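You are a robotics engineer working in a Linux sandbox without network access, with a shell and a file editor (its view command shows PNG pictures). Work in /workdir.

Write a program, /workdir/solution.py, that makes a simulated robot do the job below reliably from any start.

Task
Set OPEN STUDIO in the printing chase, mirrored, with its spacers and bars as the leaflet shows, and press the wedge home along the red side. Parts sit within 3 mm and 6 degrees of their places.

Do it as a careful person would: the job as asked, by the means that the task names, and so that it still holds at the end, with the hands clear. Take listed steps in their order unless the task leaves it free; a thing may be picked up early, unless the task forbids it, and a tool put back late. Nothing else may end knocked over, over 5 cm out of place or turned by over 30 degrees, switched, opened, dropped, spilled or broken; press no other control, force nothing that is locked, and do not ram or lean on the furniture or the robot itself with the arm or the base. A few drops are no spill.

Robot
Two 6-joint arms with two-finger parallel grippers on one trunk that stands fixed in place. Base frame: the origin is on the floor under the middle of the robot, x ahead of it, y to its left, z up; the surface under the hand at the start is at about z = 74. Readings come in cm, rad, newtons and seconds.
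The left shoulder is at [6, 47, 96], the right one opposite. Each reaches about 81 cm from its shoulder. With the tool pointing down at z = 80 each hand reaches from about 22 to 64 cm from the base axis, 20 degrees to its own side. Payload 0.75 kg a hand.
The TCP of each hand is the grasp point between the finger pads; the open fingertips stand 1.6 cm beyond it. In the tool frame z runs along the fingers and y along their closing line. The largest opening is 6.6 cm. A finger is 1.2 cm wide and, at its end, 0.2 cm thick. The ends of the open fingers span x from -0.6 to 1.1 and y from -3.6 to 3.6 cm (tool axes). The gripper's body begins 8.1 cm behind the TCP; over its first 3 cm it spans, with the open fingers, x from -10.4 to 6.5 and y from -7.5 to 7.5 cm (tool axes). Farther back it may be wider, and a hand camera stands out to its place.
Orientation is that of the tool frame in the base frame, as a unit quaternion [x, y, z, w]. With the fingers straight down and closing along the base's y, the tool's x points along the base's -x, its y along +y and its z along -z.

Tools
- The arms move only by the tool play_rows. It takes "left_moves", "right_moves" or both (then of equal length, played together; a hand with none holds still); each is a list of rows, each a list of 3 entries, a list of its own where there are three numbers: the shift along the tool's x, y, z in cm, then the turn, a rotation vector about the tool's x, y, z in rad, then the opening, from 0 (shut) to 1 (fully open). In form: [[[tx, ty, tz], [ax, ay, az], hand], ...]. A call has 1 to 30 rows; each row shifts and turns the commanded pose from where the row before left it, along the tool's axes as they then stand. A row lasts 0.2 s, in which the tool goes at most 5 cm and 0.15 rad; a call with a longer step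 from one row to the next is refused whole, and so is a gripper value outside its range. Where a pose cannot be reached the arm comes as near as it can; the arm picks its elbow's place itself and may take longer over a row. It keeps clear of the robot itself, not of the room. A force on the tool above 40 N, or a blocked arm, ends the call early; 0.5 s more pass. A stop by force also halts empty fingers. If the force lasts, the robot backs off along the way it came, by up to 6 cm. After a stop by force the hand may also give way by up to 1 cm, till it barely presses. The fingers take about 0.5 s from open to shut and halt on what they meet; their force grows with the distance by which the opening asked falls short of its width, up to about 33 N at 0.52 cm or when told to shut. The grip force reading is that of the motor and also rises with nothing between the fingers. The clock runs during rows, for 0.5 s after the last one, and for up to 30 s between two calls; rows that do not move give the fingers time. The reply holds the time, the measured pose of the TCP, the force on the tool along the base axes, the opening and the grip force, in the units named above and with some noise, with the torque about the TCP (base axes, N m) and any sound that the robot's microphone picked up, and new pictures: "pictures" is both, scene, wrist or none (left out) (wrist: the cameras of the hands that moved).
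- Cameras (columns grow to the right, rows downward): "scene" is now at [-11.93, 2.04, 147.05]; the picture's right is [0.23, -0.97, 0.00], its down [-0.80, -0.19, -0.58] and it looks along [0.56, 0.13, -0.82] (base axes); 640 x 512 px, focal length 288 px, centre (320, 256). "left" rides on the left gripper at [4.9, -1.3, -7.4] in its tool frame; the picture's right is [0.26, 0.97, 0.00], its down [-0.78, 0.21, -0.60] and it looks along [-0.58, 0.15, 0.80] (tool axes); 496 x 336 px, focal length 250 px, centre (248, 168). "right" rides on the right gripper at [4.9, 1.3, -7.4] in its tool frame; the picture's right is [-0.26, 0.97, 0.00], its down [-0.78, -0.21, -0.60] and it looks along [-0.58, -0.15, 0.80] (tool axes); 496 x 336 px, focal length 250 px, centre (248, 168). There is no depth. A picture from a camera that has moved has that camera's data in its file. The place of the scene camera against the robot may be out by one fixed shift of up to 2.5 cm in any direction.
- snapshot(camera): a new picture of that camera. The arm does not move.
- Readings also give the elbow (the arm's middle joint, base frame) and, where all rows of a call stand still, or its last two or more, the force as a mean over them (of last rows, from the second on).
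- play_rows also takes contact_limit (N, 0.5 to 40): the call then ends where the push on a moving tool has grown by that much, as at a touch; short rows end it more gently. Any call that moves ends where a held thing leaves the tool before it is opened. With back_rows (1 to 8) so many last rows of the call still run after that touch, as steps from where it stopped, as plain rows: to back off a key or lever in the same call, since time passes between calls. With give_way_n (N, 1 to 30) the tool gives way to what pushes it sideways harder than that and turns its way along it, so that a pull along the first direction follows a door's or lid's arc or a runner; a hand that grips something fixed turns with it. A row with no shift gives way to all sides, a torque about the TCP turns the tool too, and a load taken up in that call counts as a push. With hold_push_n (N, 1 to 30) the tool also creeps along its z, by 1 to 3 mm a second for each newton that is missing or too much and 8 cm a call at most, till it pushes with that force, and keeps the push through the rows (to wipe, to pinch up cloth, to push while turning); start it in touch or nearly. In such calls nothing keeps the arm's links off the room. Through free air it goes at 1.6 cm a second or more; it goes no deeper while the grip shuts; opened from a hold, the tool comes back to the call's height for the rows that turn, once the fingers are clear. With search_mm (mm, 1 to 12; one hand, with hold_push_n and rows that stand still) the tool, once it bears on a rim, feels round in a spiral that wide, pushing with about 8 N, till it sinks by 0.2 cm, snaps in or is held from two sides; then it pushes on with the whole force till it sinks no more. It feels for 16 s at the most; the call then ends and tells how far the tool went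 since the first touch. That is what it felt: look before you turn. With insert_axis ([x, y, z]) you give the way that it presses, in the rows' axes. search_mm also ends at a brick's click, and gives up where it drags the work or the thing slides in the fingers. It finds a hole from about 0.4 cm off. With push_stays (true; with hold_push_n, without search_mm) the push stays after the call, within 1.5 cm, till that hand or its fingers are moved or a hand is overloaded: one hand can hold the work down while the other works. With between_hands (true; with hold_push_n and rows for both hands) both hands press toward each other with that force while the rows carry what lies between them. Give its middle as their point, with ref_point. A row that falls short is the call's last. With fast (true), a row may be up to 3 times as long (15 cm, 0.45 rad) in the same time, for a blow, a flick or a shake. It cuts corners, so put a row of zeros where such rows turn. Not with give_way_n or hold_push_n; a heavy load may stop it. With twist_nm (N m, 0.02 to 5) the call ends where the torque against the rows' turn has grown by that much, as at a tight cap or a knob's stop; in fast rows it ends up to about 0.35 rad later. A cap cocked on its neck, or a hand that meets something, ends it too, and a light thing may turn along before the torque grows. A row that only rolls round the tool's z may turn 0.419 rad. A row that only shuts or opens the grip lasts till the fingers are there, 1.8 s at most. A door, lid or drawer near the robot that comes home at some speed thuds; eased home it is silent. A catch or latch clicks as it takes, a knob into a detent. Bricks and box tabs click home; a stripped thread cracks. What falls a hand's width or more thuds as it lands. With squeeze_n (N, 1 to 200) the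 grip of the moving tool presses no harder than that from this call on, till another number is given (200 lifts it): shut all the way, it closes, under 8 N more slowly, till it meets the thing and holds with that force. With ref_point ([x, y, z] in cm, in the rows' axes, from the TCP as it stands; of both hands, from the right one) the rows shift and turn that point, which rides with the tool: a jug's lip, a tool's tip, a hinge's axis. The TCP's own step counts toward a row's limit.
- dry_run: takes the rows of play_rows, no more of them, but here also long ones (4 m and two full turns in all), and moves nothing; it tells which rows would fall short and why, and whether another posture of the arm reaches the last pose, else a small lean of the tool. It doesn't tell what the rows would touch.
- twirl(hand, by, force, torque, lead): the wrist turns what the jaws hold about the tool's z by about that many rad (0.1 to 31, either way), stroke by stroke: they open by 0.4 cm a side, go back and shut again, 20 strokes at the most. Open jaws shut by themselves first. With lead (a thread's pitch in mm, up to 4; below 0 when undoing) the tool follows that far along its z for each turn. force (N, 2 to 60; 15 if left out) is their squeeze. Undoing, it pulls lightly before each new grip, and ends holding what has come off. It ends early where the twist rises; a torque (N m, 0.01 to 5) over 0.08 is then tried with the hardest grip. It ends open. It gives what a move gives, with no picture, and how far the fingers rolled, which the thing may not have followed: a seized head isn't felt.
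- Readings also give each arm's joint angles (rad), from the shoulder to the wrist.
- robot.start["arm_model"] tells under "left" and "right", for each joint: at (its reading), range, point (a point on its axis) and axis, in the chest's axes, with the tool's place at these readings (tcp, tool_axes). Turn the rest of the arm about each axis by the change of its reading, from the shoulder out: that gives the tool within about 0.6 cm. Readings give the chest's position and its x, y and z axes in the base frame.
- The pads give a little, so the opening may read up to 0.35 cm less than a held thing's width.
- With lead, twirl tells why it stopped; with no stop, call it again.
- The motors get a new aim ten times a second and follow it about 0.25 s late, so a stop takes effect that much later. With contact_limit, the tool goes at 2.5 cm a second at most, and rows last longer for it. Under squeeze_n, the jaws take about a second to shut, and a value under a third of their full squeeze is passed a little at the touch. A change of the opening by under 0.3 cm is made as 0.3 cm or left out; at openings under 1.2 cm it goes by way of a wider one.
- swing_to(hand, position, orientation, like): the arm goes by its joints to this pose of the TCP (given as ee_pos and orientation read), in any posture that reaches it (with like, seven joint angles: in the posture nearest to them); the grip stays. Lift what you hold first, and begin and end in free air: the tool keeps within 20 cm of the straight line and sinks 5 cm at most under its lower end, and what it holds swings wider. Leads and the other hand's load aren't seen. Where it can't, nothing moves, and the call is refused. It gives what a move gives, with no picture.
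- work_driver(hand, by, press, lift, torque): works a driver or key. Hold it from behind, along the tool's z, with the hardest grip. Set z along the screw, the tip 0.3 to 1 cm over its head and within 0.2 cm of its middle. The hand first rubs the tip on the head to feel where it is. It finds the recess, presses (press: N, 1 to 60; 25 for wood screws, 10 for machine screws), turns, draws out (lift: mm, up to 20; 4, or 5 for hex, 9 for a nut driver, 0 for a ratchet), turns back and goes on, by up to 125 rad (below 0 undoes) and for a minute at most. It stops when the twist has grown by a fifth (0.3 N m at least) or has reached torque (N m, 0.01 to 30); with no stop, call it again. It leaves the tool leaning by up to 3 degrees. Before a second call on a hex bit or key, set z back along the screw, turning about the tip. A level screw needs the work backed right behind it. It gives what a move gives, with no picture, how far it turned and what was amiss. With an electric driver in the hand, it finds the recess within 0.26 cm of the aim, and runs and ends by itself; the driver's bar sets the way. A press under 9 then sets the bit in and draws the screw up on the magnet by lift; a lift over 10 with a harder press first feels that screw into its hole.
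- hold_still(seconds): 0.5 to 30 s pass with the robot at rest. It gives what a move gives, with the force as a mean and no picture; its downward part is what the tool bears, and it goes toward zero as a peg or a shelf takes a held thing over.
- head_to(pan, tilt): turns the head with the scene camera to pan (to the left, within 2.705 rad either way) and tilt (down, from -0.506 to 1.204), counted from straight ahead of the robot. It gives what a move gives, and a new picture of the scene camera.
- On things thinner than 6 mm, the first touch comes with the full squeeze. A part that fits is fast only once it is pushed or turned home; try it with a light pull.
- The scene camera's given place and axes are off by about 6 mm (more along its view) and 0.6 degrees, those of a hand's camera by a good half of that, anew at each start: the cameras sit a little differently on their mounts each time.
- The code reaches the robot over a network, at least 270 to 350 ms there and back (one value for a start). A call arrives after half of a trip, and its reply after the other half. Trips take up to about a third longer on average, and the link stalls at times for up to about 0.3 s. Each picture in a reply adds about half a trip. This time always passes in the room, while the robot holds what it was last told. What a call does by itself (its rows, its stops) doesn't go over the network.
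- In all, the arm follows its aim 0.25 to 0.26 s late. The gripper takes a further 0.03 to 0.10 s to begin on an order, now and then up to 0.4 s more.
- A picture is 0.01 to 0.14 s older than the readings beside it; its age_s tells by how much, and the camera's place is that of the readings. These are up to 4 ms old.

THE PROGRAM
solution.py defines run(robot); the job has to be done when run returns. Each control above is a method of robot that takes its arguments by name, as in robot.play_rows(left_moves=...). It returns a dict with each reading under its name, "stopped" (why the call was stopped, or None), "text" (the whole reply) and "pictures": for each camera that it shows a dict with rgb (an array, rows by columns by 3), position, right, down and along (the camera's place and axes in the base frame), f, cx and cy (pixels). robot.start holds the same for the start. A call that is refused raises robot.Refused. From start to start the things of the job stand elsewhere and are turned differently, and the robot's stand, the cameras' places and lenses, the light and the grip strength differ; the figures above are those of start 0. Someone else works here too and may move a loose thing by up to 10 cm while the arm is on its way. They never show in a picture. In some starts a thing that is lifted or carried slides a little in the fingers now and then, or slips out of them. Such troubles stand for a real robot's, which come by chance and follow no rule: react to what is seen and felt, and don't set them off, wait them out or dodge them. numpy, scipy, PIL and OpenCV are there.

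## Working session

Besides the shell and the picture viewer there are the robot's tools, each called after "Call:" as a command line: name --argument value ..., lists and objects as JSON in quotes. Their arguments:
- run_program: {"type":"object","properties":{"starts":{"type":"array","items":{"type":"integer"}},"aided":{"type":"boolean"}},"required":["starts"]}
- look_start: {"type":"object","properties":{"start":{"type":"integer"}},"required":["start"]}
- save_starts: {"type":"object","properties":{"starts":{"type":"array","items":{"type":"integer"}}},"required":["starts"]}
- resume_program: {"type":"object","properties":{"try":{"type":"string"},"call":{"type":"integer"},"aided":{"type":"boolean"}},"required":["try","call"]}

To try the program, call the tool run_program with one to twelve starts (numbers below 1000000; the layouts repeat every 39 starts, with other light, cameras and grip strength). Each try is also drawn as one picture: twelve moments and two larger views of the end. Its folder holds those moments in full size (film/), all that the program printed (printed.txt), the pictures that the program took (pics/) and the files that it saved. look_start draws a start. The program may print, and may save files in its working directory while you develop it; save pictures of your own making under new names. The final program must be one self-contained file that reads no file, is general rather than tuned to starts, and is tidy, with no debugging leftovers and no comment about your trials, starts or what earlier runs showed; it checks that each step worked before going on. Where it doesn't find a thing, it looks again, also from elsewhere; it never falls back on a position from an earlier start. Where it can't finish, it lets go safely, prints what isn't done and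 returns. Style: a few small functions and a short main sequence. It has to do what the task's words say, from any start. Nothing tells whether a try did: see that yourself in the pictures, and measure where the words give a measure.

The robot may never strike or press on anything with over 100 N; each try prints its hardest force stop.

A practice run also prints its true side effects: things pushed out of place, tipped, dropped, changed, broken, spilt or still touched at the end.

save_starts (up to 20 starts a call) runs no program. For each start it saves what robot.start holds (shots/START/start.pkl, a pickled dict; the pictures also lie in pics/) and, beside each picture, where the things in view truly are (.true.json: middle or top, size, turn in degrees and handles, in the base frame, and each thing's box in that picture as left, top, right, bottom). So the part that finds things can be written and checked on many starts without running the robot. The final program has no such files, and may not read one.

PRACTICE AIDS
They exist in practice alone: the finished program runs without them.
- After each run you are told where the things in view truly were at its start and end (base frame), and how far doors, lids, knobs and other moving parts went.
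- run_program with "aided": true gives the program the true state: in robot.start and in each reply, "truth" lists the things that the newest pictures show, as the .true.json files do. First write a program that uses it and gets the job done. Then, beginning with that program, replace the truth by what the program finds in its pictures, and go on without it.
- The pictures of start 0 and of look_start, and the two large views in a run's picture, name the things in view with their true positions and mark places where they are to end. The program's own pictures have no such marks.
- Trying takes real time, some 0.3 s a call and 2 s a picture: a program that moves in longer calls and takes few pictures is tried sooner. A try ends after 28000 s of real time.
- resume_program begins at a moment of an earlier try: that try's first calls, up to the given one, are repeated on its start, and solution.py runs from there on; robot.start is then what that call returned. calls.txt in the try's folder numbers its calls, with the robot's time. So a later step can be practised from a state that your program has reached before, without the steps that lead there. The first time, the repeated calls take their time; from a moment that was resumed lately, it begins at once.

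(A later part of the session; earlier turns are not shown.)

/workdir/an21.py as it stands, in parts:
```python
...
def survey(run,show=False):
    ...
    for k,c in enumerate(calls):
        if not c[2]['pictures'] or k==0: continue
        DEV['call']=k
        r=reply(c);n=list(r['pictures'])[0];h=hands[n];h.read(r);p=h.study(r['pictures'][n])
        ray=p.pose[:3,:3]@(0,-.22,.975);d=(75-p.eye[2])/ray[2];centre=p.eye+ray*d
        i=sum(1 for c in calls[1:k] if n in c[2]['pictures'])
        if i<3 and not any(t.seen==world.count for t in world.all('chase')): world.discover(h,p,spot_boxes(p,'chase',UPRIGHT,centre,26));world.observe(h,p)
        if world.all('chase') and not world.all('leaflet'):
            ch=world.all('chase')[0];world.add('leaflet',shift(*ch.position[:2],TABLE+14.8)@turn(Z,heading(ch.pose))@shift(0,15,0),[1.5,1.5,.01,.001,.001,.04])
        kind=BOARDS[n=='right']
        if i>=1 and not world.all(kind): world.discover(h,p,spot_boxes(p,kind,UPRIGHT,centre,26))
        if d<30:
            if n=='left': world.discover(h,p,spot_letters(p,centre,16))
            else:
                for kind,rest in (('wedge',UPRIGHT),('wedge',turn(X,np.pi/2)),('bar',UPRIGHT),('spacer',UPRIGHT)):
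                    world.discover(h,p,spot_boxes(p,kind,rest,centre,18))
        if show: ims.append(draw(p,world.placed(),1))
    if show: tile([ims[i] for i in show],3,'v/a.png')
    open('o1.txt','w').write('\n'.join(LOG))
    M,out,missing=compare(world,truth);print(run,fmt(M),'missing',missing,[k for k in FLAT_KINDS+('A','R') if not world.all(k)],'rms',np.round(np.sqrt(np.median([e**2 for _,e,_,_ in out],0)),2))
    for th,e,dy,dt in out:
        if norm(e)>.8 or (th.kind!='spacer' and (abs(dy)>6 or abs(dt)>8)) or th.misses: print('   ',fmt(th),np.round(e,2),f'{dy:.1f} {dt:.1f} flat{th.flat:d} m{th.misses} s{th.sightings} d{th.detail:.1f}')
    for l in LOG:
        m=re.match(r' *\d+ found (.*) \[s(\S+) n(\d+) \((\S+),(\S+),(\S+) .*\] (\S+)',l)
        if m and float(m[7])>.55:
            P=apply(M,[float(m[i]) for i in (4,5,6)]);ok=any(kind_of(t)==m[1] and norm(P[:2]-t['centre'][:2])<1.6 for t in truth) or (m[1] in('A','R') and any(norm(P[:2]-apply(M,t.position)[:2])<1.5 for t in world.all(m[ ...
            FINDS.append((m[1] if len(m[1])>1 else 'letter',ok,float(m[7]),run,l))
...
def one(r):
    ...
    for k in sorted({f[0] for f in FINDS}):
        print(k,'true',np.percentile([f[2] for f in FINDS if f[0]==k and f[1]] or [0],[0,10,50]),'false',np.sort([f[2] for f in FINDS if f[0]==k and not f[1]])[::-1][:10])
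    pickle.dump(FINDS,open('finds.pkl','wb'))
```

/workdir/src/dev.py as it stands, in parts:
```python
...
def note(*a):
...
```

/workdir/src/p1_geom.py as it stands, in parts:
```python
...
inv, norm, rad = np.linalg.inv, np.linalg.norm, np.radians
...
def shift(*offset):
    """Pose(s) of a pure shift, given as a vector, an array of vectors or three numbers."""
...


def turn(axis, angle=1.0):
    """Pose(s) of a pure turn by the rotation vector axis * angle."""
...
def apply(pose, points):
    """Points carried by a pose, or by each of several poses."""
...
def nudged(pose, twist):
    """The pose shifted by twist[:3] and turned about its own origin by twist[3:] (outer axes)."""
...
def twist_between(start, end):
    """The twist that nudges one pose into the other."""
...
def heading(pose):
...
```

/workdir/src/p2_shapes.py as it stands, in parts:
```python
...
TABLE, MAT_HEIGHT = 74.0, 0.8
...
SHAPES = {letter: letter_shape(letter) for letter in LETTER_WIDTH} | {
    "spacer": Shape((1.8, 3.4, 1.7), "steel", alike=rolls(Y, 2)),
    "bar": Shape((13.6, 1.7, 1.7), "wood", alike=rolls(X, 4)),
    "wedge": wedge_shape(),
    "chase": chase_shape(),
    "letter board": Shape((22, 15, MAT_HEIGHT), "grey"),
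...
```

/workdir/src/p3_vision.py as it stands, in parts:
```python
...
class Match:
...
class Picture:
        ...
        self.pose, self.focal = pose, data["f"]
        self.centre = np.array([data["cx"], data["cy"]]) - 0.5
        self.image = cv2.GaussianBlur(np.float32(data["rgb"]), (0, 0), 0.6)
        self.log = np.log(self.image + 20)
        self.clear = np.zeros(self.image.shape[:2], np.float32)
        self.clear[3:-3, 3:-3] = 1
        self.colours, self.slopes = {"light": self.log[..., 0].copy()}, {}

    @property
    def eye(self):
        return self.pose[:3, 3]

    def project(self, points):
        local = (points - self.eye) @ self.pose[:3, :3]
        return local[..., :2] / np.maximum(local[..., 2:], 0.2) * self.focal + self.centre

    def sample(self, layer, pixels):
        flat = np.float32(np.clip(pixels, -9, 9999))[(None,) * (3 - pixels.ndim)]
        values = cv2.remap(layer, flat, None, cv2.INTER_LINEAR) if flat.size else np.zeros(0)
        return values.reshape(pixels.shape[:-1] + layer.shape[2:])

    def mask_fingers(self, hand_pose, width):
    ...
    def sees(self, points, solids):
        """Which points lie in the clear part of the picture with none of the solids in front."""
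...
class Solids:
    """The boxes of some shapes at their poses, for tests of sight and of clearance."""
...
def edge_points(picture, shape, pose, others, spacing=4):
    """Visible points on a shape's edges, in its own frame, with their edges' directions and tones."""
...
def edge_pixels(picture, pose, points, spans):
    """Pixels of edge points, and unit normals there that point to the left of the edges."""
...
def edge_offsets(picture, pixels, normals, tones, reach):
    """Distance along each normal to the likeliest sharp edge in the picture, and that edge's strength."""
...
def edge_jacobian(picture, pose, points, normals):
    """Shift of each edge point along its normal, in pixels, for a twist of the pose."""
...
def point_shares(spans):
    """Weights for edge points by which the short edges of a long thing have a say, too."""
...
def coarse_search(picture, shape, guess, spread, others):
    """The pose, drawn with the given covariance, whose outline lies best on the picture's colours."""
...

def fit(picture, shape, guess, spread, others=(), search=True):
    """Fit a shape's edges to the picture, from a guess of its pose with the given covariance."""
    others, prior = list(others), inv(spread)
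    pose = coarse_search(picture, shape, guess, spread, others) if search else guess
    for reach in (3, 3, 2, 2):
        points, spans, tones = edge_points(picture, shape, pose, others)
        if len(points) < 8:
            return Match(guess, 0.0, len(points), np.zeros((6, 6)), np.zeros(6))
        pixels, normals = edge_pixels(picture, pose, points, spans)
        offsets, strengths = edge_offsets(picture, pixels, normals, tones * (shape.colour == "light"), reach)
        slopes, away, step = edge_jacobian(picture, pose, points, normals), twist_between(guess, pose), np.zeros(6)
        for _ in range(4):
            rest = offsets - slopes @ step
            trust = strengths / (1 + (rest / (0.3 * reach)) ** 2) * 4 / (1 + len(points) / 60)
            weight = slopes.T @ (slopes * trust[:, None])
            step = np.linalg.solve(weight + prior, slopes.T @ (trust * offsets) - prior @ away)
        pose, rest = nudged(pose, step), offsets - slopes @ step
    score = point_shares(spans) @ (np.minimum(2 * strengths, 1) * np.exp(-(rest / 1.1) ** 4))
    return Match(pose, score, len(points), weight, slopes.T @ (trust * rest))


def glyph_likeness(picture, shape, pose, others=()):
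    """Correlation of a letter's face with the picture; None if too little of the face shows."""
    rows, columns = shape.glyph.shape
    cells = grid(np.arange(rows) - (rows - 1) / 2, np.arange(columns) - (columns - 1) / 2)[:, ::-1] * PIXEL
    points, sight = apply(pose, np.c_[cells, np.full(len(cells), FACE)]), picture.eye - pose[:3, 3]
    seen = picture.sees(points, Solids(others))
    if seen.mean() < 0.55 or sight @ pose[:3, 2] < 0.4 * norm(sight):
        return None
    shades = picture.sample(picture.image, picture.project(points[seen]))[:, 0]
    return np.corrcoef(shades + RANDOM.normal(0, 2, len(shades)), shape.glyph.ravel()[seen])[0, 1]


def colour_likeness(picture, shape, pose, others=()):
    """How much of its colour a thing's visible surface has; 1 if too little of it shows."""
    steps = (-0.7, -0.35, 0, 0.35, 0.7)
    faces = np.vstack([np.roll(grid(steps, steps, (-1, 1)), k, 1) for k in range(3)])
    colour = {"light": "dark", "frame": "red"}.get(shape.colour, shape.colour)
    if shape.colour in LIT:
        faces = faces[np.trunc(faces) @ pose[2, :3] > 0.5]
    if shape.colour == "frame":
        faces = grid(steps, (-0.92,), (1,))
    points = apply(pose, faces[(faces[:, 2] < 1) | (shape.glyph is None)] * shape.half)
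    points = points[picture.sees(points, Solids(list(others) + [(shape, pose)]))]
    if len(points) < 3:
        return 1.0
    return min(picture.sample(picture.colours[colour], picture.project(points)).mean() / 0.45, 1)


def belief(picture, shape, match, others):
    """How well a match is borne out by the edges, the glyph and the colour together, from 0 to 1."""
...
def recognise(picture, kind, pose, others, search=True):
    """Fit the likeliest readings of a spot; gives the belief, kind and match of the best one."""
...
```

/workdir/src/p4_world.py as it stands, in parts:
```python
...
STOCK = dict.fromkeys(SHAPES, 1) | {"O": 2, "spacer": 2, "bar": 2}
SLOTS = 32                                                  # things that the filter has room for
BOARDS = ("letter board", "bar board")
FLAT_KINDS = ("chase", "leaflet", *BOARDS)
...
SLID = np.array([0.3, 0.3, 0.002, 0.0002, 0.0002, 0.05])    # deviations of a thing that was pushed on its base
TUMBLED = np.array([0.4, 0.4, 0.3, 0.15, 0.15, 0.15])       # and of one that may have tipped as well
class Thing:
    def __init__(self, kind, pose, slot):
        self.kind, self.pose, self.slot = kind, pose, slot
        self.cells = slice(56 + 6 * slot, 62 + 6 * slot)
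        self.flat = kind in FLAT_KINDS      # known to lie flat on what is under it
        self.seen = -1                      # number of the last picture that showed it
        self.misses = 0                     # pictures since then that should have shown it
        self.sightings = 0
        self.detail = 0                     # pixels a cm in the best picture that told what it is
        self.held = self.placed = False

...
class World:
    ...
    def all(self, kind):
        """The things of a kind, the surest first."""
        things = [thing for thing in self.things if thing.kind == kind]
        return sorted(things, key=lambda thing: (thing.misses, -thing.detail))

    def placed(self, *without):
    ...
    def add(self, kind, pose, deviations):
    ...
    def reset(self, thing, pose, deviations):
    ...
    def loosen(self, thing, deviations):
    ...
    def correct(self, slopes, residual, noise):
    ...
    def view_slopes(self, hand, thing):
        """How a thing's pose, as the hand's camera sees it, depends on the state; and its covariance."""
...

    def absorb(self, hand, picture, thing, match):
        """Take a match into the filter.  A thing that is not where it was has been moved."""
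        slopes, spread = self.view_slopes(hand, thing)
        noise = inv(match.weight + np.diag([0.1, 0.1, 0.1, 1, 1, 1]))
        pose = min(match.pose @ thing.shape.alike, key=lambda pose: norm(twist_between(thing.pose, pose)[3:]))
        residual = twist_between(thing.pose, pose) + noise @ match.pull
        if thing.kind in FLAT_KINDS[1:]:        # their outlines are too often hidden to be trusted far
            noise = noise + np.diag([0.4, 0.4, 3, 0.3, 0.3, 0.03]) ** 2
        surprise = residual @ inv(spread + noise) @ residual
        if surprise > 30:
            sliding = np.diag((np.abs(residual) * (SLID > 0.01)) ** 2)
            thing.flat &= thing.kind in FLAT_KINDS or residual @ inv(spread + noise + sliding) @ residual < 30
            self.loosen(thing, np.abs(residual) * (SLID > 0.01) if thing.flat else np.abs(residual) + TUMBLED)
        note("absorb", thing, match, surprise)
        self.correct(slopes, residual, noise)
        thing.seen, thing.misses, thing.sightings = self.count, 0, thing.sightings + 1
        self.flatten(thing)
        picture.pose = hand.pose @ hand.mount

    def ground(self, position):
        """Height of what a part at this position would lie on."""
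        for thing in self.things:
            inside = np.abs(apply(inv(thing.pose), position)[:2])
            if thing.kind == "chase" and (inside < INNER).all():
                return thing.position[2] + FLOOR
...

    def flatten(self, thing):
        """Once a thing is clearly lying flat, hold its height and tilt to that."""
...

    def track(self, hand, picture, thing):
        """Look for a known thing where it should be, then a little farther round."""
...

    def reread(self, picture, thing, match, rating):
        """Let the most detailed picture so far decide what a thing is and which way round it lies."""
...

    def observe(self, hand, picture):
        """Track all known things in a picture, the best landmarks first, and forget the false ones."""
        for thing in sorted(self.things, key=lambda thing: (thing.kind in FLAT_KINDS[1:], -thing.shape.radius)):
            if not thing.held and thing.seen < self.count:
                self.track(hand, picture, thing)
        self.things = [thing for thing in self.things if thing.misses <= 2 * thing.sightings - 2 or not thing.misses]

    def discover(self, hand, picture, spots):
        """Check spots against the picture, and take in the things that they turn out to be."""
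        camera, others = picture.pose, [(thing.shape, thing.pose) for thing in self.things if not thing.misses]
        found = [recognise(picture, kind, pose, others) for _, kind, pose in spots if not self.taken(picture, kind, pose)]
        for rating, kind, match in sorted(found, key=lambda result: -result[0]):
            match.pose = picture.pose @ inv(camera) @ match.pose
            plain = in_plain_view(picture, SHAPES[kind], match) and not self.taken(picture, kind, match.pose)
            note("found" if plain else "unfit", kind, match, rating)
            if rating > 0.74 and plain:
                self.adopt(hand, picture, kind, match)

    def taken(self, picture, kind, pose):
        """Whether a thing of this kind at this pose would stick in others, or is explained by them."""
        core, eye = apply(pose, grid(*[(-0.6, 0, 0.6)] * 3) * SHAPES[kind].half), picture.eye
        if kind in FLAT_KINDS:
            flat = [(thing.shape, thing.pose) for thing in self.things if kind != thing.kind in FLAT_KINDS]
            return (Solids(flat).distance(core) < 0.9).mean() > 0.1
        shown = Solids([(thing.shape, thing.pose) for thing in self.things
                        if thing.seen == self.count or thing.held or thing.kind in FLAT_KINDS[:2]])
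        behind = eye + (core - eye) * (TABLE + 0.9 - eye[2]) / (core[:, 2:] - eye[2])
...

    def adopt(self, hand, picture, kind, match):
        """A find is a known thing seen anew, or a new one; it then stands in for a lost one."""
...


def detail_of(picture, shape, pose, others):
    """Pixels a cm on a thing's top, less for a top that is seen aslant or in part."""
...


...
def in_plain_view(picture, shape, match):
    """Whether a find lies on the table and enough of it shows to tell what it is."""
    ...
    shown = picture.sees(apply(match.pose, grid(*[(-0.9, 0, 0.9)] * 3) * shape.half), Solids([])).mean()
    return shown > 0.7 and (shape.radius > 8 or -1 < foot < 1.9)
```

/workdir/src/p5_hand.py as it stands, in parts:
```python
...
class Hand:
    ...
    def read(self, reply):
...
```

View /workdir/v/a.png

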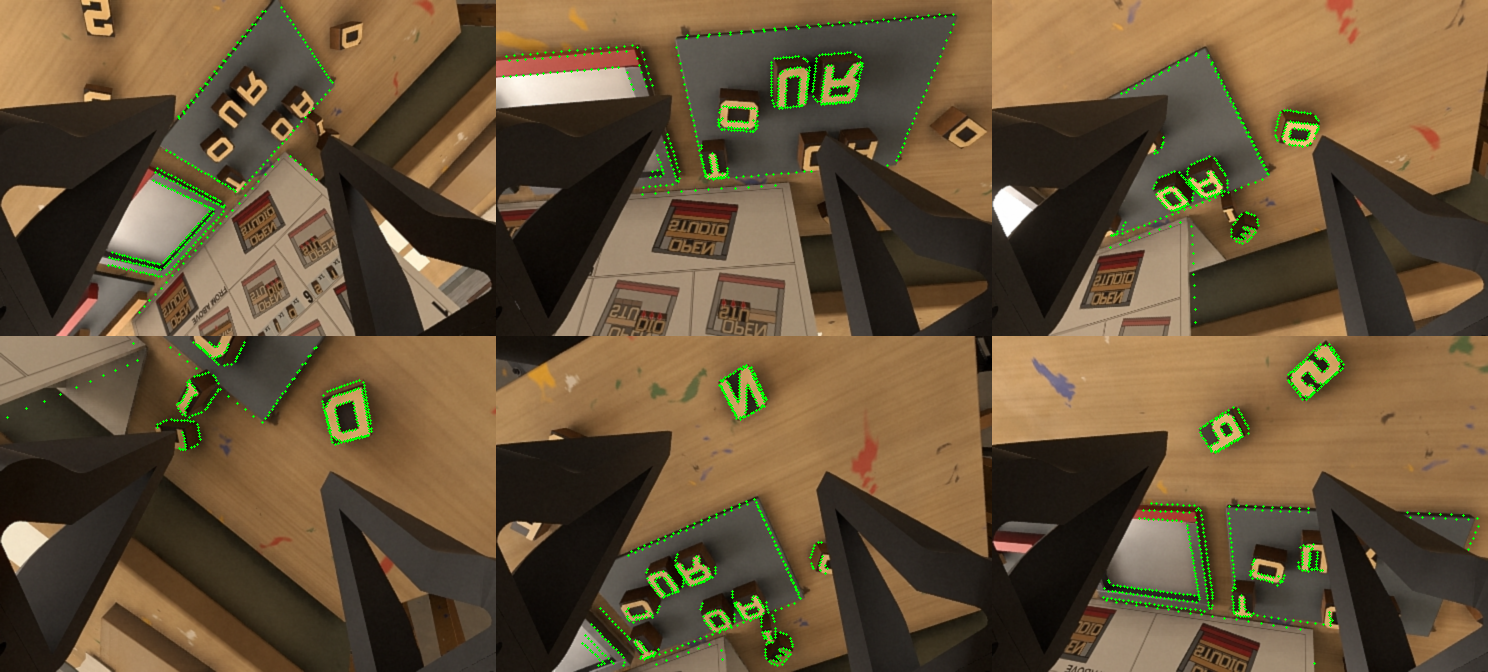

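```bash
cd /workdir; python3 - <<'EOF'
s=open('src/p3_vision.py').read()
a=s.index('def fit(');b=s.index('def glyph_likeness')
s=s[:a]+'''def fit(picture, shape, guess, spread, others=(), search=True):
    """Fit a shape's edges to the picture, from a guess of its pose with the given covariance.

    A seventh unknown takes up how far blur makes the bright side of each edge swell.
    """
    others, prior = list(others), np.diag([0, 0, 0, 0, 0, 0, 0.3 ** -2])
    prior[:6, :6] = inv(spread)
    pose = coarse_search(picture, shape, guess, spread, others) if search else guess
    for reach in (3, 3, 2, 2):
        points, spans, tones = edge_points(picture, shape, pose, others)
        if len(points) < 8:
            return Match(guess, 0.0, len(points), np.zeros((6, 6)), np.zeros(6))
        pixels, normals = edge_pixels(picture, pose, points, spans)
        offsets, strengths = edge_offsets(picture, pixels, normals, tones * (shape.colour == "light"), reach)
        slopes = np.c_[edge_jacobian(picture, pose, points, normals), tones]
        away, rest = np.r_[twist_between(guess, pose), 0], offsets
        for _ in range(4):
            trust = strengths / (1 + (rest / (0.3 * reach)) ** 2) * 4 / (1 + len(points) / 60)
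            weight = slopes.T @ (slopes * trust[:, None])
            step = np.linalg.solve(weight + prior, slopes.T @ (trust * offsets) - prior @ away)
            rest = offsets - slopes @ step
        pose = nudged(pose, step[:6])
    score = point_shares(spans) @ (np.minimum(2 * strengths, 1) * np.exp(-(rest / 1.1) ** 4))
    weight = weight[:6, :6] - np.outer(weight[6, :6], weight[6, :6]) / (weight[6, 6] + prior[6, 6])
    return Match(pose, score, len(points), weight, slopes[:, :6].T @ (trust * rest))


'''+s[b:]
open('src/p3_vision.py','w').write(s)

s=open('src/p4_world.py').read()
s=s.replace('''        self.sightings = 0
        self.detail''','''        self.sightings = 0
        self.rating = 0                     # the best belief that a picture gave it
        self.detail''')
s=s.replace("key=lambda thing: (thing.misses, -thing.detail))","key=lambda thing: (thing.misses, thing.rating < SURE, -thing.detail))")
s=s.replace('''SLOTS = 32 ''','''SURE = 0.88                                                 # belief that leaves no doubt of what a thing is
SLOTS = 32 ''')
a=s.index('    def absorb');b=s.index('    def ground')
s=s[:a]+'''    def absorb(self, hand, picture, thing, match, rating):
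        """Take a match into the filter.  A thing that is not where it was has been moved."""
        slopes, spread = self.view_slopes(hand, thing)
        noise = inv(match.weight + np.diag([0.1, 0.1, 0.1, 1, 1, 1]))
        pose = min(match.pose @ thing.shape.alike, key=lambda pose: norm(twist_between(thing.pose, pose)[3:]))
        residual = twist_between(thing.pose, pose) + noise @ match.pull
        noise = noise * np.interp(match.score, (0.5, 0.8), (9, 1)) + np.diag(np.repeat([0.02, 0.003], 3) ** 2)
        if thing.kind in FLAT_KINDS[1:]:        # their outlines are too often hidden to be trusted far
            noise = noise + np.diag([0.4, 0.4, 3, 0.3, 0.3, 0.03]) ** 2
        surprise = residual @ inv(spread + noise) @ residual
        if surprise > 25:
            slide = np.abs(residual) * (SLID > 0.01)
            thing.flat &= thing.kind in FLAT_KINDS or residual @ inv(spread + noise + np.diag(slide ** 2)) @ residual < 25
            self.loosen(thing, slide if thing.flat else np.abs(residual) + TUMBLED)
        note("absorb", thing, match, rating, surprise)
        self.correct(slopes, residual, noise)
        thing.seen, thing.misses, thing.sightings = self.count, 0, thing.sightings + 1
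        thing.rating = max(thing.rating, rating)
        self.flatten(thing)
        picture.pose = hand.pose @ hand.mount

'''+s[b:]
a=s.index('    def track');b=s.index('    def reread')
s=s[:a]+'''    def expected(self, hand, picture, thing):
        """Match of a known thing where it should be, with its belief and the share of it in view."""
        others, distance = self.placed(thing), norm(thing.position - picture.eye)
        in_view = picture.sees(apply(thing.pose, thing.shape.corners * 0.9), Solids(others)).mean()
        spread = self.view_slopes(hand, thing)[1]
        blur = np.sqrt(spread.diagonal() @ np.repeat([1, thing.shape.radius ** 2], 3)) * picture.focal / distance
        if blur > 30 or (thing.shape.radius < 4 and (in_view < 0.3 or distance > 40)):
            return None, 0, 0
        match = fit(picture, thing.shape, thing.pose, spread, others, search=blur > 3)
        if match.count < (45 if thing.kind in FLAT_KINDS else 14):
            return None, 0, 0
        return match, belief(picture, thing.shape, match, others), in_view

    def track(self, hand, picture, thing):
        """Look for a known thing where it should be, then a little farther round."""
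        match, rating, in_view = self.expected(hand, picture, thing)
        if match is None:
            return
        if rating < 0.75 and in_view > 0.45 and thing.kind not in FLAT_KINDS[1:]:
            spread = self.view_slopes(hand, thing)[1] + np.diag((SLID * 1.5 if thing.flat else TUMBLED) ** 2)
            second = fit(picture, thing.shape, thing.pose, spread, self.placed(thing))
            if (better := belief(picture, thing.shape, second, self.placed(thing))) > max(rating + 0.12, 0.7):
                match, rating = second, better
        if thing.kind not in FLAT_KINDS and not thing.placed and rating > 0.3:
            match, rating = self.reread(picture, thing, match, rating)
        if rating > 0.62 and match.score > 0.5:
            self.absorb(hand, picture, thing, match, rating)
        elif in_view > 0.8 and norm(thing.position - picture.eye) < 32 and thing.kind not in FLAT_KINDS[1:]:
            thing.misses += 1
        note("track", thing, match, rating, in_view)

'''+s[b:]
a=s.index('    def observe');b=s.index('    def taken')
s=s[:a]+'''    def observe(self, hand, picture):
        """Track all known things in a picture, the best landmarks first, and forget the false ones."""
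        def worth(thing):
            match, rating, _ = self.expected(hand, picture, thing)
            return 0 if match is None or thing.kind in FLAT_KINDS[1:] else min(rating, match.score) * match.count ** 0.15
        due = [thing for thing in self.things if not thing.held and thing.seen < self.count]
        for thing in sorted(due, key=worth, reverse=True):
            self.track(hand, picture, thing)
        self.things = [thing for thing in self.things if thing.misses < 1 + 2 * (thing.rating > SURE)]

    def discover(self, hand, picture, spots):
        """Check spots against the picture, and take in the things that they turn out to be."""
        camera, others = picture.pose, [(thing.shape, thing.pose) for thing in self.things if self.trusted(thing)]
        found = [recognise(picture, kind, pose, others) for _, kind, pose in spots if not self.taken(picture, kind, pose)]
        for rating, kind, match in sorted(found, key=lambda result: -result[0]):
            match.pose = picture.pose @ inv(camera) @ match.pose
            plain = in_plain_view(picture, SHAPES[kind], match) and not self.taken(picture, kind, match.pose)
            note("found" if plain else "unfit", kind, match, rating)
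            if rating > 0.74 and plain:
                self.adopt(hand, picture, kind, match, rating)

    def trusted(self, thing):
        return thing.held or thing.kind in FLAT_KINDS or (thing.rating > SURE and not thing.misses)

'''+s[b:]
s=s.replace('''        shown = Solids([(thing.shape, thing.pose) for thing in self.things
                        if thing.seen == self.count or thing.held or thing.kind in FLAT_KINDS[:2]])''','''        shown = Solids([(thing.shape, thing.pose) for thing in self.things if self.trusted(thing)])''')
a=s.index('    def adopt');b=s.index('def detail_of')
s=s[:a]+'''    def adopt(self, hand, picture, kind, match, rating):
        """A find takes the place of a doubtful thing there, or of a lost one of its kind, or is a new one."""
        pose, deviations, shape = match.pose, TUMBLED * 3, SHAPES[kind]
        if kind in FLAT_KINDS:
            pose, deviations = shift(*pose[:2, 3], TABLE + shape.half[2]) @ turn(Z, heading(pose)), SLID * 15
        rivals = [thing for thing in self.things if not self.trusted(thing)
                  and Solids([(shape, pose)]).distance(apply(thing.pose, thing.shape.corners * 0.4)).min() < 0.3]
        if any(thing.rating > rating and not thing.misses for thing in rivals):
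            return
        self.things = [thing for thing in self.things if thing not in rivals]
        lost = [thing for thing in self.all(kind) if thing.misses or kind in FLAT_KINDS]
        if not lost and len(self.things) == SLOTS:
            return
        thing = lost[-1] if lost else self.add(kind, pose, deviations)
        if kind not in FLAT_KINDS or norm(twist_between(thing.pose, pose) * (1, 1, 1, 9, 9, 9)) > 6:
            thing.placed, thing.detail = False, detail_of(picture, shape, match.pose, self.placed(thing))
            self.reset(thing, pose, deviations)
        self.absorb(hand, picture, thing, match, rating)


'''+s[b:]
open('src/p4_world.py','w').write(s)
s=open('an21.py').read()
s=s.replace("d{th.detail:.1f}')","d{th.detail:.1f} r{th.rating:.2f}')")
open('an21.py','w').write(s)
EOF
export OMP_NUM_THREADS=1 OPENBLAS_NUM_THREADS=1; time python3 an21.py
```

```text
012_start0 (-0.33,0.09,0.00 y0.2 t0.0) missing [] [] rms [0.02 0.07 0.05]
012_start1 (-0.19,-0.44,0.00 y-0.1 t0.0) missing [] [] rms [0.05 0.12 0.05]
    wedge#21 [ 0.2  16.25  0.46] 89.8 -74.3 flat0 m0 s1 d8.4 r0.75
013_start16 (-0.73,0.92,0.00 y-0.2 t0.0) missing ['S', 'U', 'bar'] [] rms [0.18 0.2  0.05]
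    leaflet#1 [ 0.34 -0.99  0.  ] -0.3 0.0 flat1 m0 s0 d0.0 r0.00
    T#12 [-10.24   4.44  -0.28] 121.8 6.3 flat0 m0 s2 d2.9 r0.78
013_start2 (-0.49,-0.65,0.00 y0.3 t0.0) missing [] [] rms [0.07 0.06 0.05]
    wedge#21 [-5.12 26.06 -0.25] -1.3 20.4 flat0 m0 s1 d2.9 r0.78
013_start22 (0.19,0.50,0.00 y-0.2 t0.0) missing ['I'] [] rms [0.06 0.04 0.04]
    chase#0 [-0.05  0.14 -0.  ] -179.9 0.1 flat1 m0 s5 d4.1 r0.98
    O#3 [ 0.2  -0.09  0.02] -0.0 15.4 flat0 m0 s2 d9.5 r1.04
013_start25 (-0.36,-0.47,0.00 y0.4 t0.0) missing ['bar'] [] rms [0.02 0.11 0.05]
    spacer#19 [1.43 6.74 0.7 ] 47.2 86.0 flat0 m0 s1 d8.0 r0.81
013_start4 (-0.80,-0.31,0.00 y0.2 t0.0) missing ['bar board'] ['bar board'] rms [0.03 0.09 0.05]
    leaflet#1 [-0.17  2.38 -0.  ] 4.5 0.0 flat1 m0 s0 d0.0 r0.00
    N#13 [ 0.15 -0.02  0.16] 0.3 12.9 flat0 m0 s1 d10.6 r0.93
013_start35 (-0.00,-0.03,0.00 y0.1 t0.0) missing [] [] rms [0.05 0.08 0.05]
    wedge#20 [ 0.05 -0.2  -0.04] -0.3 -12.6 flat0 m0 s2 d9.9 r0.91
013_start7 (-0.37,-0.25,0.00 y0.1 t0.0) missing ['spacer', 'bar', 'D', 'bar', 'wedge'] [] rms [0.04 0.04 0.06]
    chase#0 [ 0.61 -1.05 -0.  ] -1.3 0.1 flat1 m0 s4 d1.0 r0.97
    I#12 [-17.75  10.26  -1.11] -58.8 7.1 flat0 m0 s1 d9.8 r0.85
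    spacer#16 [ 0.13 -0.68 -0.75] -50.6 87.9 flat0 m0 s1 d5.7 r1.00
013_start9 (0.16,0.44,0.00 y-0.3 t0.0) missing [] [] rms [0.03 0.13 0.05]
bar true [0.93 0.96 0.99] false [0.67 0.61 0.59 0.59]
bar board true [0.66 0.66 0.66] false [0.98 0.85 0.79 0.79 0.78 0.77 0.77 0.76 0.76 0.73]
chase true [0.87 0.94 0.96] false [1.   0.98 0.98 0.97 0.97 0.95 0.9  0.88 0.77 0.65]
letter true [0.62 0.92 1.  ] false [1.03 0.85 0.83 0.81 0.79 0.78 0.78 0.71 0.71 0.7 ]
letter board true [0. 0. 0.] false [0.97 0.96 0.94 0.93 0.91 0.9  0.89 0.84 0.81 0.75]
spacer true [0.56 0.8  0.95] false [0.81 0.78 0.74 0.71 0.65 0.63 0.58 0.58 0.58 0.57]
wedge true [0.63 0.77 0.92] false [0.78 0.75 0.69 0.65 0.64 0.6 ]
real	0m59.053s
user	1m55.191s
sys	0m0.712s
```

```bash
cd /workdir; export OMP_NUM_THREADS=1; python3 an21.py 013_start22 >/dev/null; grep -E "chase" o1.txt | grep -v absorb | cut -c1-100 | awk '$2=="track" || $NF>.6'; python3 an21.py 013_start4 >/dev/null; grep -E "leaflet|bar board" o1.txt | grep -v absorb | cut -c1-100; python3 an21.py 013_start7 "(8,9,10,11,12,13)" >/dev/null; grep -E "chase" o1.txt | cut -c1-100 | awk '$1>19 && ($2=="track" || $NF>.6)'
```

```text
   3 found chase [s0.95 n219 (53.38,3.13,75.18 y-93.2 t3.5)] 0.98
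   5 track chase#0 [s0.90 n222 (50.68,2.91,74.60 y-92.9 t0.3)] 0.95 0.88
   7 track chase#0 [s0.85 n277 (51.32,3.30,74.82 y-91.9 t0.2)] 0.92 1.00
   9 track chase#0 [s0.86 n137 (51.12,3.52,74.72 y-91.1 t0.1)] 0.91 0.50
  15 track chase#0 [s0.91 n96 (51.47,3.36,74.70 y-90.4 t0.2)] 0.96 0.25
  17 track chase#0 [s0.87 n188 (51.58,3.35,74.75 y-90.5 t0.2)] 0.93 0.75
  20 found chase [s0.93 n79 (51.49,4.07,74.57 y94.1 t2.1)] 0.96
  22 track chase#0 [s0.92 n145 (51.76,3.43,74.44 y92.1 t0.8)] 0.96 0.75
  24 track chase#0 [s0.93 n260 (51.95,3.96,74.61 y90.4 t0.1)] 0.45 0.88
  24 found chase [s0.89 n114 (51.97,4.06,74.57 y90.1 t0.2)] 0.95
  26 track chase#0 [s0.79 n61 (52.13,3.93,74.85 y90.4 t0.2)] 0.89 0.25
  28 track chase#0 [s0.96 n202 (52.27,4.03,74.73 y90.4 t0.4)] 0.98 0.75
  30 track chase#0 [s0.93 n231 (51.97,3.80,74.73 y90.2 t0.4)] 0.46 0.75
  23 found bar board [s0.69 n112 (52.96,-15.66,74.59 y89.7 t0.9)] 0.66
  23 found bar board [s0.43 n88 (46.81,-15.66,74.54 y90.0 t0.5)] 0.40
  23 found bar board [s0.43 n114 (50.00,-14.67,74.48 y0.2 t0.9)] 0.33
  27 unfit bar board [s0.83 n55 (50.95,-15.71,74.38 y89.9 t0.4)] 0.91
  27 unfit bar board [s0.72 n46 (46.82,-15.70,74.39 y89.9 t0.3)] 0.83
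  27 unfit bar board [s0.64 n54 (49.91,-14.75,74.46 y-0.1 t0.4)] 0.69
  29 unfit bar board [s0.91 n78 (52.98,-15.81,74.46 y90.0 t0.3)] 0.95
  21 found chase [s0.80 n138 (52.00,8.74,74.02 y-87.9 t5.2)] 0.87
  21 absorb chase#0 [s0.80 n138 (52.00,8.74,74.02 y-87.9 t5.2)] 0.87 13.48
  21 found chase [s0.59 n166 (50.97,8.77,76.89 y-176.0 t22.2)] 0.77
  21 absorb chase#0 [s0.59 n166 (50.97,8.77,76.89 y-176.0 t22.2)] 0.77 684.03
  23 absorb chase#0 [s0.63 n84 (54.52,8.96,74.42 y-177.3 t0.4)] 0.69 5.12
  23 track chase#0 [s0.63 n84 (54.52,8.96,74.42 y-177.3 t0.4)] 0.69 0.25
  25 track chase#0 [s0.18 n133 (56.05,7.65,74.81 y-179.9 t0.7)] 0.25 0.50
  25 found chase [s0.77 n111 (56.64,5.80,74.04 y-93.2 t4.2)] 0.88
  25 absorb chase#0 [s0.77 n111 (56.64,5.80,74.04 y-93.2 t4.2)] 0.88 13.15
  27 absorb chase#0 [s0.76 n72 (53.54,8.99,75.10 y-88.2 t2.3)] 0.76 30.61
  27 track chase#0 [s0.76 n72 (53.54,8.99,75.10 y-88.2 t2.3)] 0.76 0.50
  29 absorb chase#0 [s0.65 n219 (53.30,9.50,74.44 y-88.6 t0.3)] 0.80 6.29
  29 track chase#0 [s0.65 n219 (53.30,9.50,74.44 y-88.6 t0.3)] 0.80 0.75
  31 absorb chase#0 [s0.70 n278 (53.86,9.20,74.69 y-89.7 t1.4)] 0.78 14.01
  31 track chase#0 [s0.70 n278 (53.86,9.20,74.69 y-89.7 t1.4)] 0.78 1.00
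```

View /workdir/v/a.png

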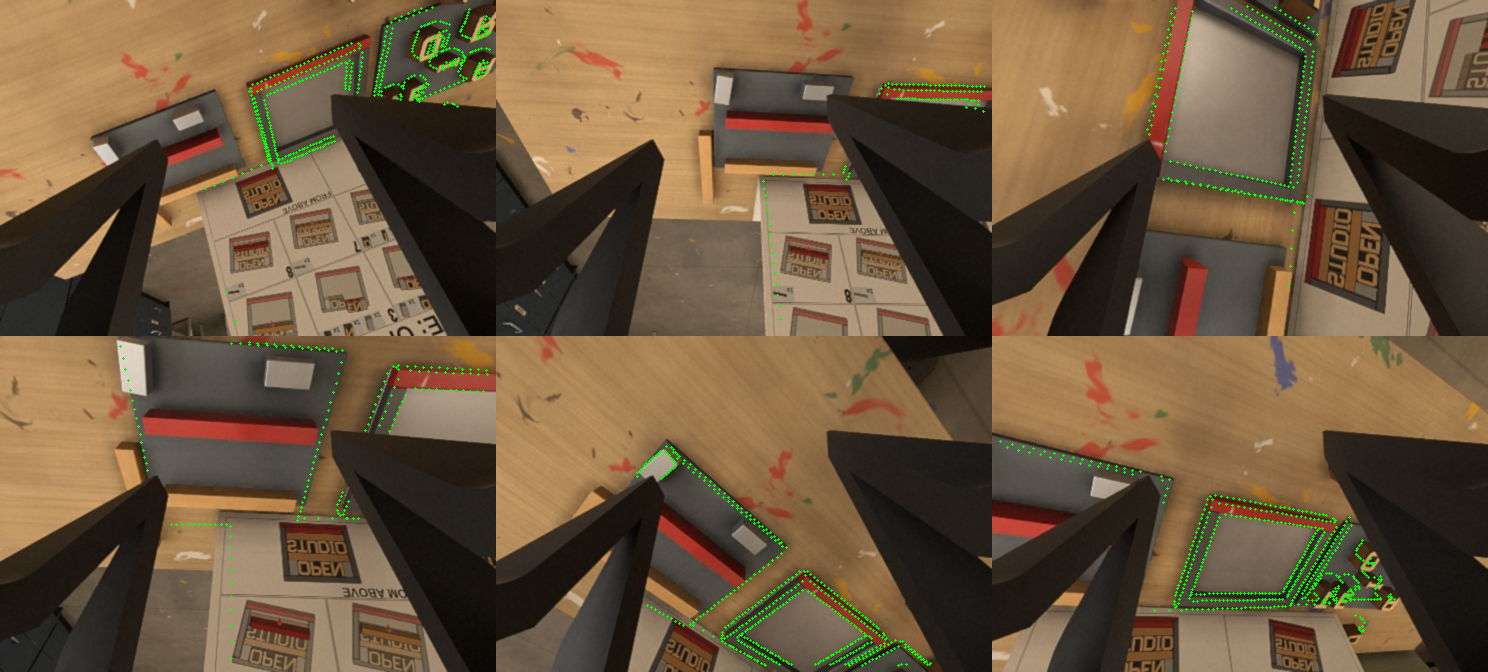

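```bash
cd /workdir; python3 - <<'EOF'
s=open('src/p3_vision.py').read()
s=s.replace('''    if len(points) < 3:
        return 1.0
''','''    if len(points) < 3 or colour == "paper":
        return 0.7
''').replace("has; 1 if too little of it shows.","has; fairly much if too little of it shows.")
open('src/p3_vision.py','w').write(s)
s=open('src/p4_world.py').read()
s=s.replace('''(45 if thing.kind in FLAT_KINDS else 14)''','''(45 if thing.kind == "chase" else 14)''')
s=s.replace('''        if blur > 30 or (thing''','''        if blur > 30 + thing.shape.radius or (thing''')
s=s.replace('''        camera, others = picture.pose, [(thing.shape, thing.pose) for thing in self.things if self.trusted(thing)]
        found = [recognise(picture, kind, pose, others) for _, kind, pose in spots if not self.taken(picture, kind, pose)]
''','''        camera = picture.pose
        found = [recognise(picture, kind, pose, self.trusted(kind)) for _, kind, pose in spots
                 if not self.taken(picture, kind, pose)]
''')
s=s.replace('''            if rating > 0.74 and plain:
''','''            if plain and rating > (0.62 if kind in BOARDS else SURE if kind == "chase" else 0.74):
''')
a=s.index('    def trusted');b=s.index('    def taken')
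s=s[:a]+'''    def trusted(self, kind):
        """Shapes and poses of the things that a new find of this kind must not clash with."""
        return [(thing.shape, thing.pose) for thing in self.things
                if thing.sure and not kind == thing.kind in FLAT_KINDS]

'''+s[b:]
s=s.replace('''        shown = Solids([(thing.shape, thing.pose) for thing in self.things if self.trusted(thing)])''','''        shown = Solids(self.trusted(kind))''')
s=s.replace('''    @property
    def position(self):''','''    @property
    def sure(self):
        return self.held or self.kind == "leaflet" or (self.rating > SURE and not self.misses)

    @property
    def position(self):''')
s=s.replace("key=lambda thing: (thing.misses, thing.rating < SURE, -thing.detail))","key=lambda thing: (thing.misses, not thing.sure, -thing.rating))")
s=s.replace('''        rivals = [thing for thing in self.things if not self.trusted(thing)
''','''        if kind == "chase" and any(thing.seen == self.count for thing in self.all(kind)):
            return
        rivals = [thing for thing in self.things if kind == thing.kind in BOARDS
                  or not (thing.sure or thing.kind in FLAT_KINDS or kind in FLAT_KINDS)
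''')
s=s.replace("return shown > 0.7 and (shape.radius > 8","return shown > (0.5 if shape.colour == \"grey\" else 0.7) and (shape.radius > 8")
open('src/p4_world.py','w').write(s)
s=open('an21.py').read()
s=s.replace("@turn(Z,heading(ch.pose))@shift(0,15,0),[1.5,1.5,.01,.001,.001,.04])","@turn(Z,-np.pi/2)@shift(0,15,0),[2.5,2.5,.01,.001,.001,.04])")
s=s.replace("if i>=1 and not world.all(kind):","if i>=1 and not any(t.sure for t in world.all(kind)):")
s=s.replace("""        print(k,'true'""","""        if 0: print(k,'true'""")
open('an21.py','w').write(s)
EOF
export OMP_NUM_THREADS=1 OPENBLAS_NUM_THREADS=1; time python3 an21.py
```

```text
012_start0 (-0.38,0.06,0.00 y0.2 t0.0) missing [] [] rms [0.02 0.09 0.04]
012_start1 (-0.19,-0.35,0.00 y-0.0 t0.0) missing [] [] rms [0.05 0.13 0.06]
    S#14 [-0.25 -0.13 -0.43] 0.8 10.0 flat0 m0 s1 d10.3 r1.09
    wedge#19 [-0.18 -0.3   0.42] -0.5 -9.8 flat0 m0 s2 d9.2 r0.87
013_start16 (-0.27,0.09,0.00 y0.7 t0.0) missing ['S', 'U', 'bar'] [] rms [0.07 0.13 0.05]
    O#6 [-0.06  0.26  0.06] 2.2 8.4 flat0 m0 s3 d10.4 r0.91
    T#12 [-10.07   4.49  -0.33] 122.6 6.2 flat0 m0 s2 d2.8 r0.83
013_start2 (-0.46,-0.51,0.00 y0.3 t0.0) missing [] [] rms [0.05 0.08 0.05]
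    wedge#21 [-5.13 26.08 -0.08] -1.6 163.7 flat0 m0 s1 d2.9 r0.75
013_start22 (0.33,0.47,0.00 y-0.1 t0.0) missing ['I'] [] rms [0.06 0.12 0.06]
    O#3 [0.47 0.11 0.18] -3.6 32.5 flat0 m0 s4 d9.5 r1.12
013_start25 (-0.25,-0.35,0.00 y0.5 t0.0) missing ['bar'] [] rms [0.03 0.1  0.05]
    spacer#19 [1.43 7.13 0.42] -88.2 1.6 flat0 m0 s1 d7.8 r0.80
013_start35 (-0.23,-0.40,0.00 y-0.2 t0.0) missing [] [] rms [0.04 0.09 0.05]
    wedge#20 [-0.04 -0.19  0.14] -0.5 -12.7 flat0 m0 s2 d9.9 r0.91
013_start4 (-0.68,-0.20,0.00 y0.2 t0.0) missing [] [] rms [0.04 0.09 0.05]
    bar board#15 [-2.07 -0.17 -0.  ] -0.1 0.0 flat1 m0 s1 d0.0 r0.91
    spacer#20 [1.02 9.45 0.39] 2.0 4.0 flat0 m0 s1 d8.0 r0.77
013_start7 (-0.70,0.14,0.00 y-0.4 t0.0) missing ['D', 'bar'] [] rms [0.03 0.1  0.05]
    I#12 [-17.73  10.35  -1.02] -58.8 7.0 flat0 m0 s1 d9.8 r0.85
013_start9 (-0.14,0.41,0.00 y-0.5 t0.0) missing [] [] rms [0.04 0.11 0.05]
real	1m2.558s
user	2m0.753s
sys	0m0.771s
```

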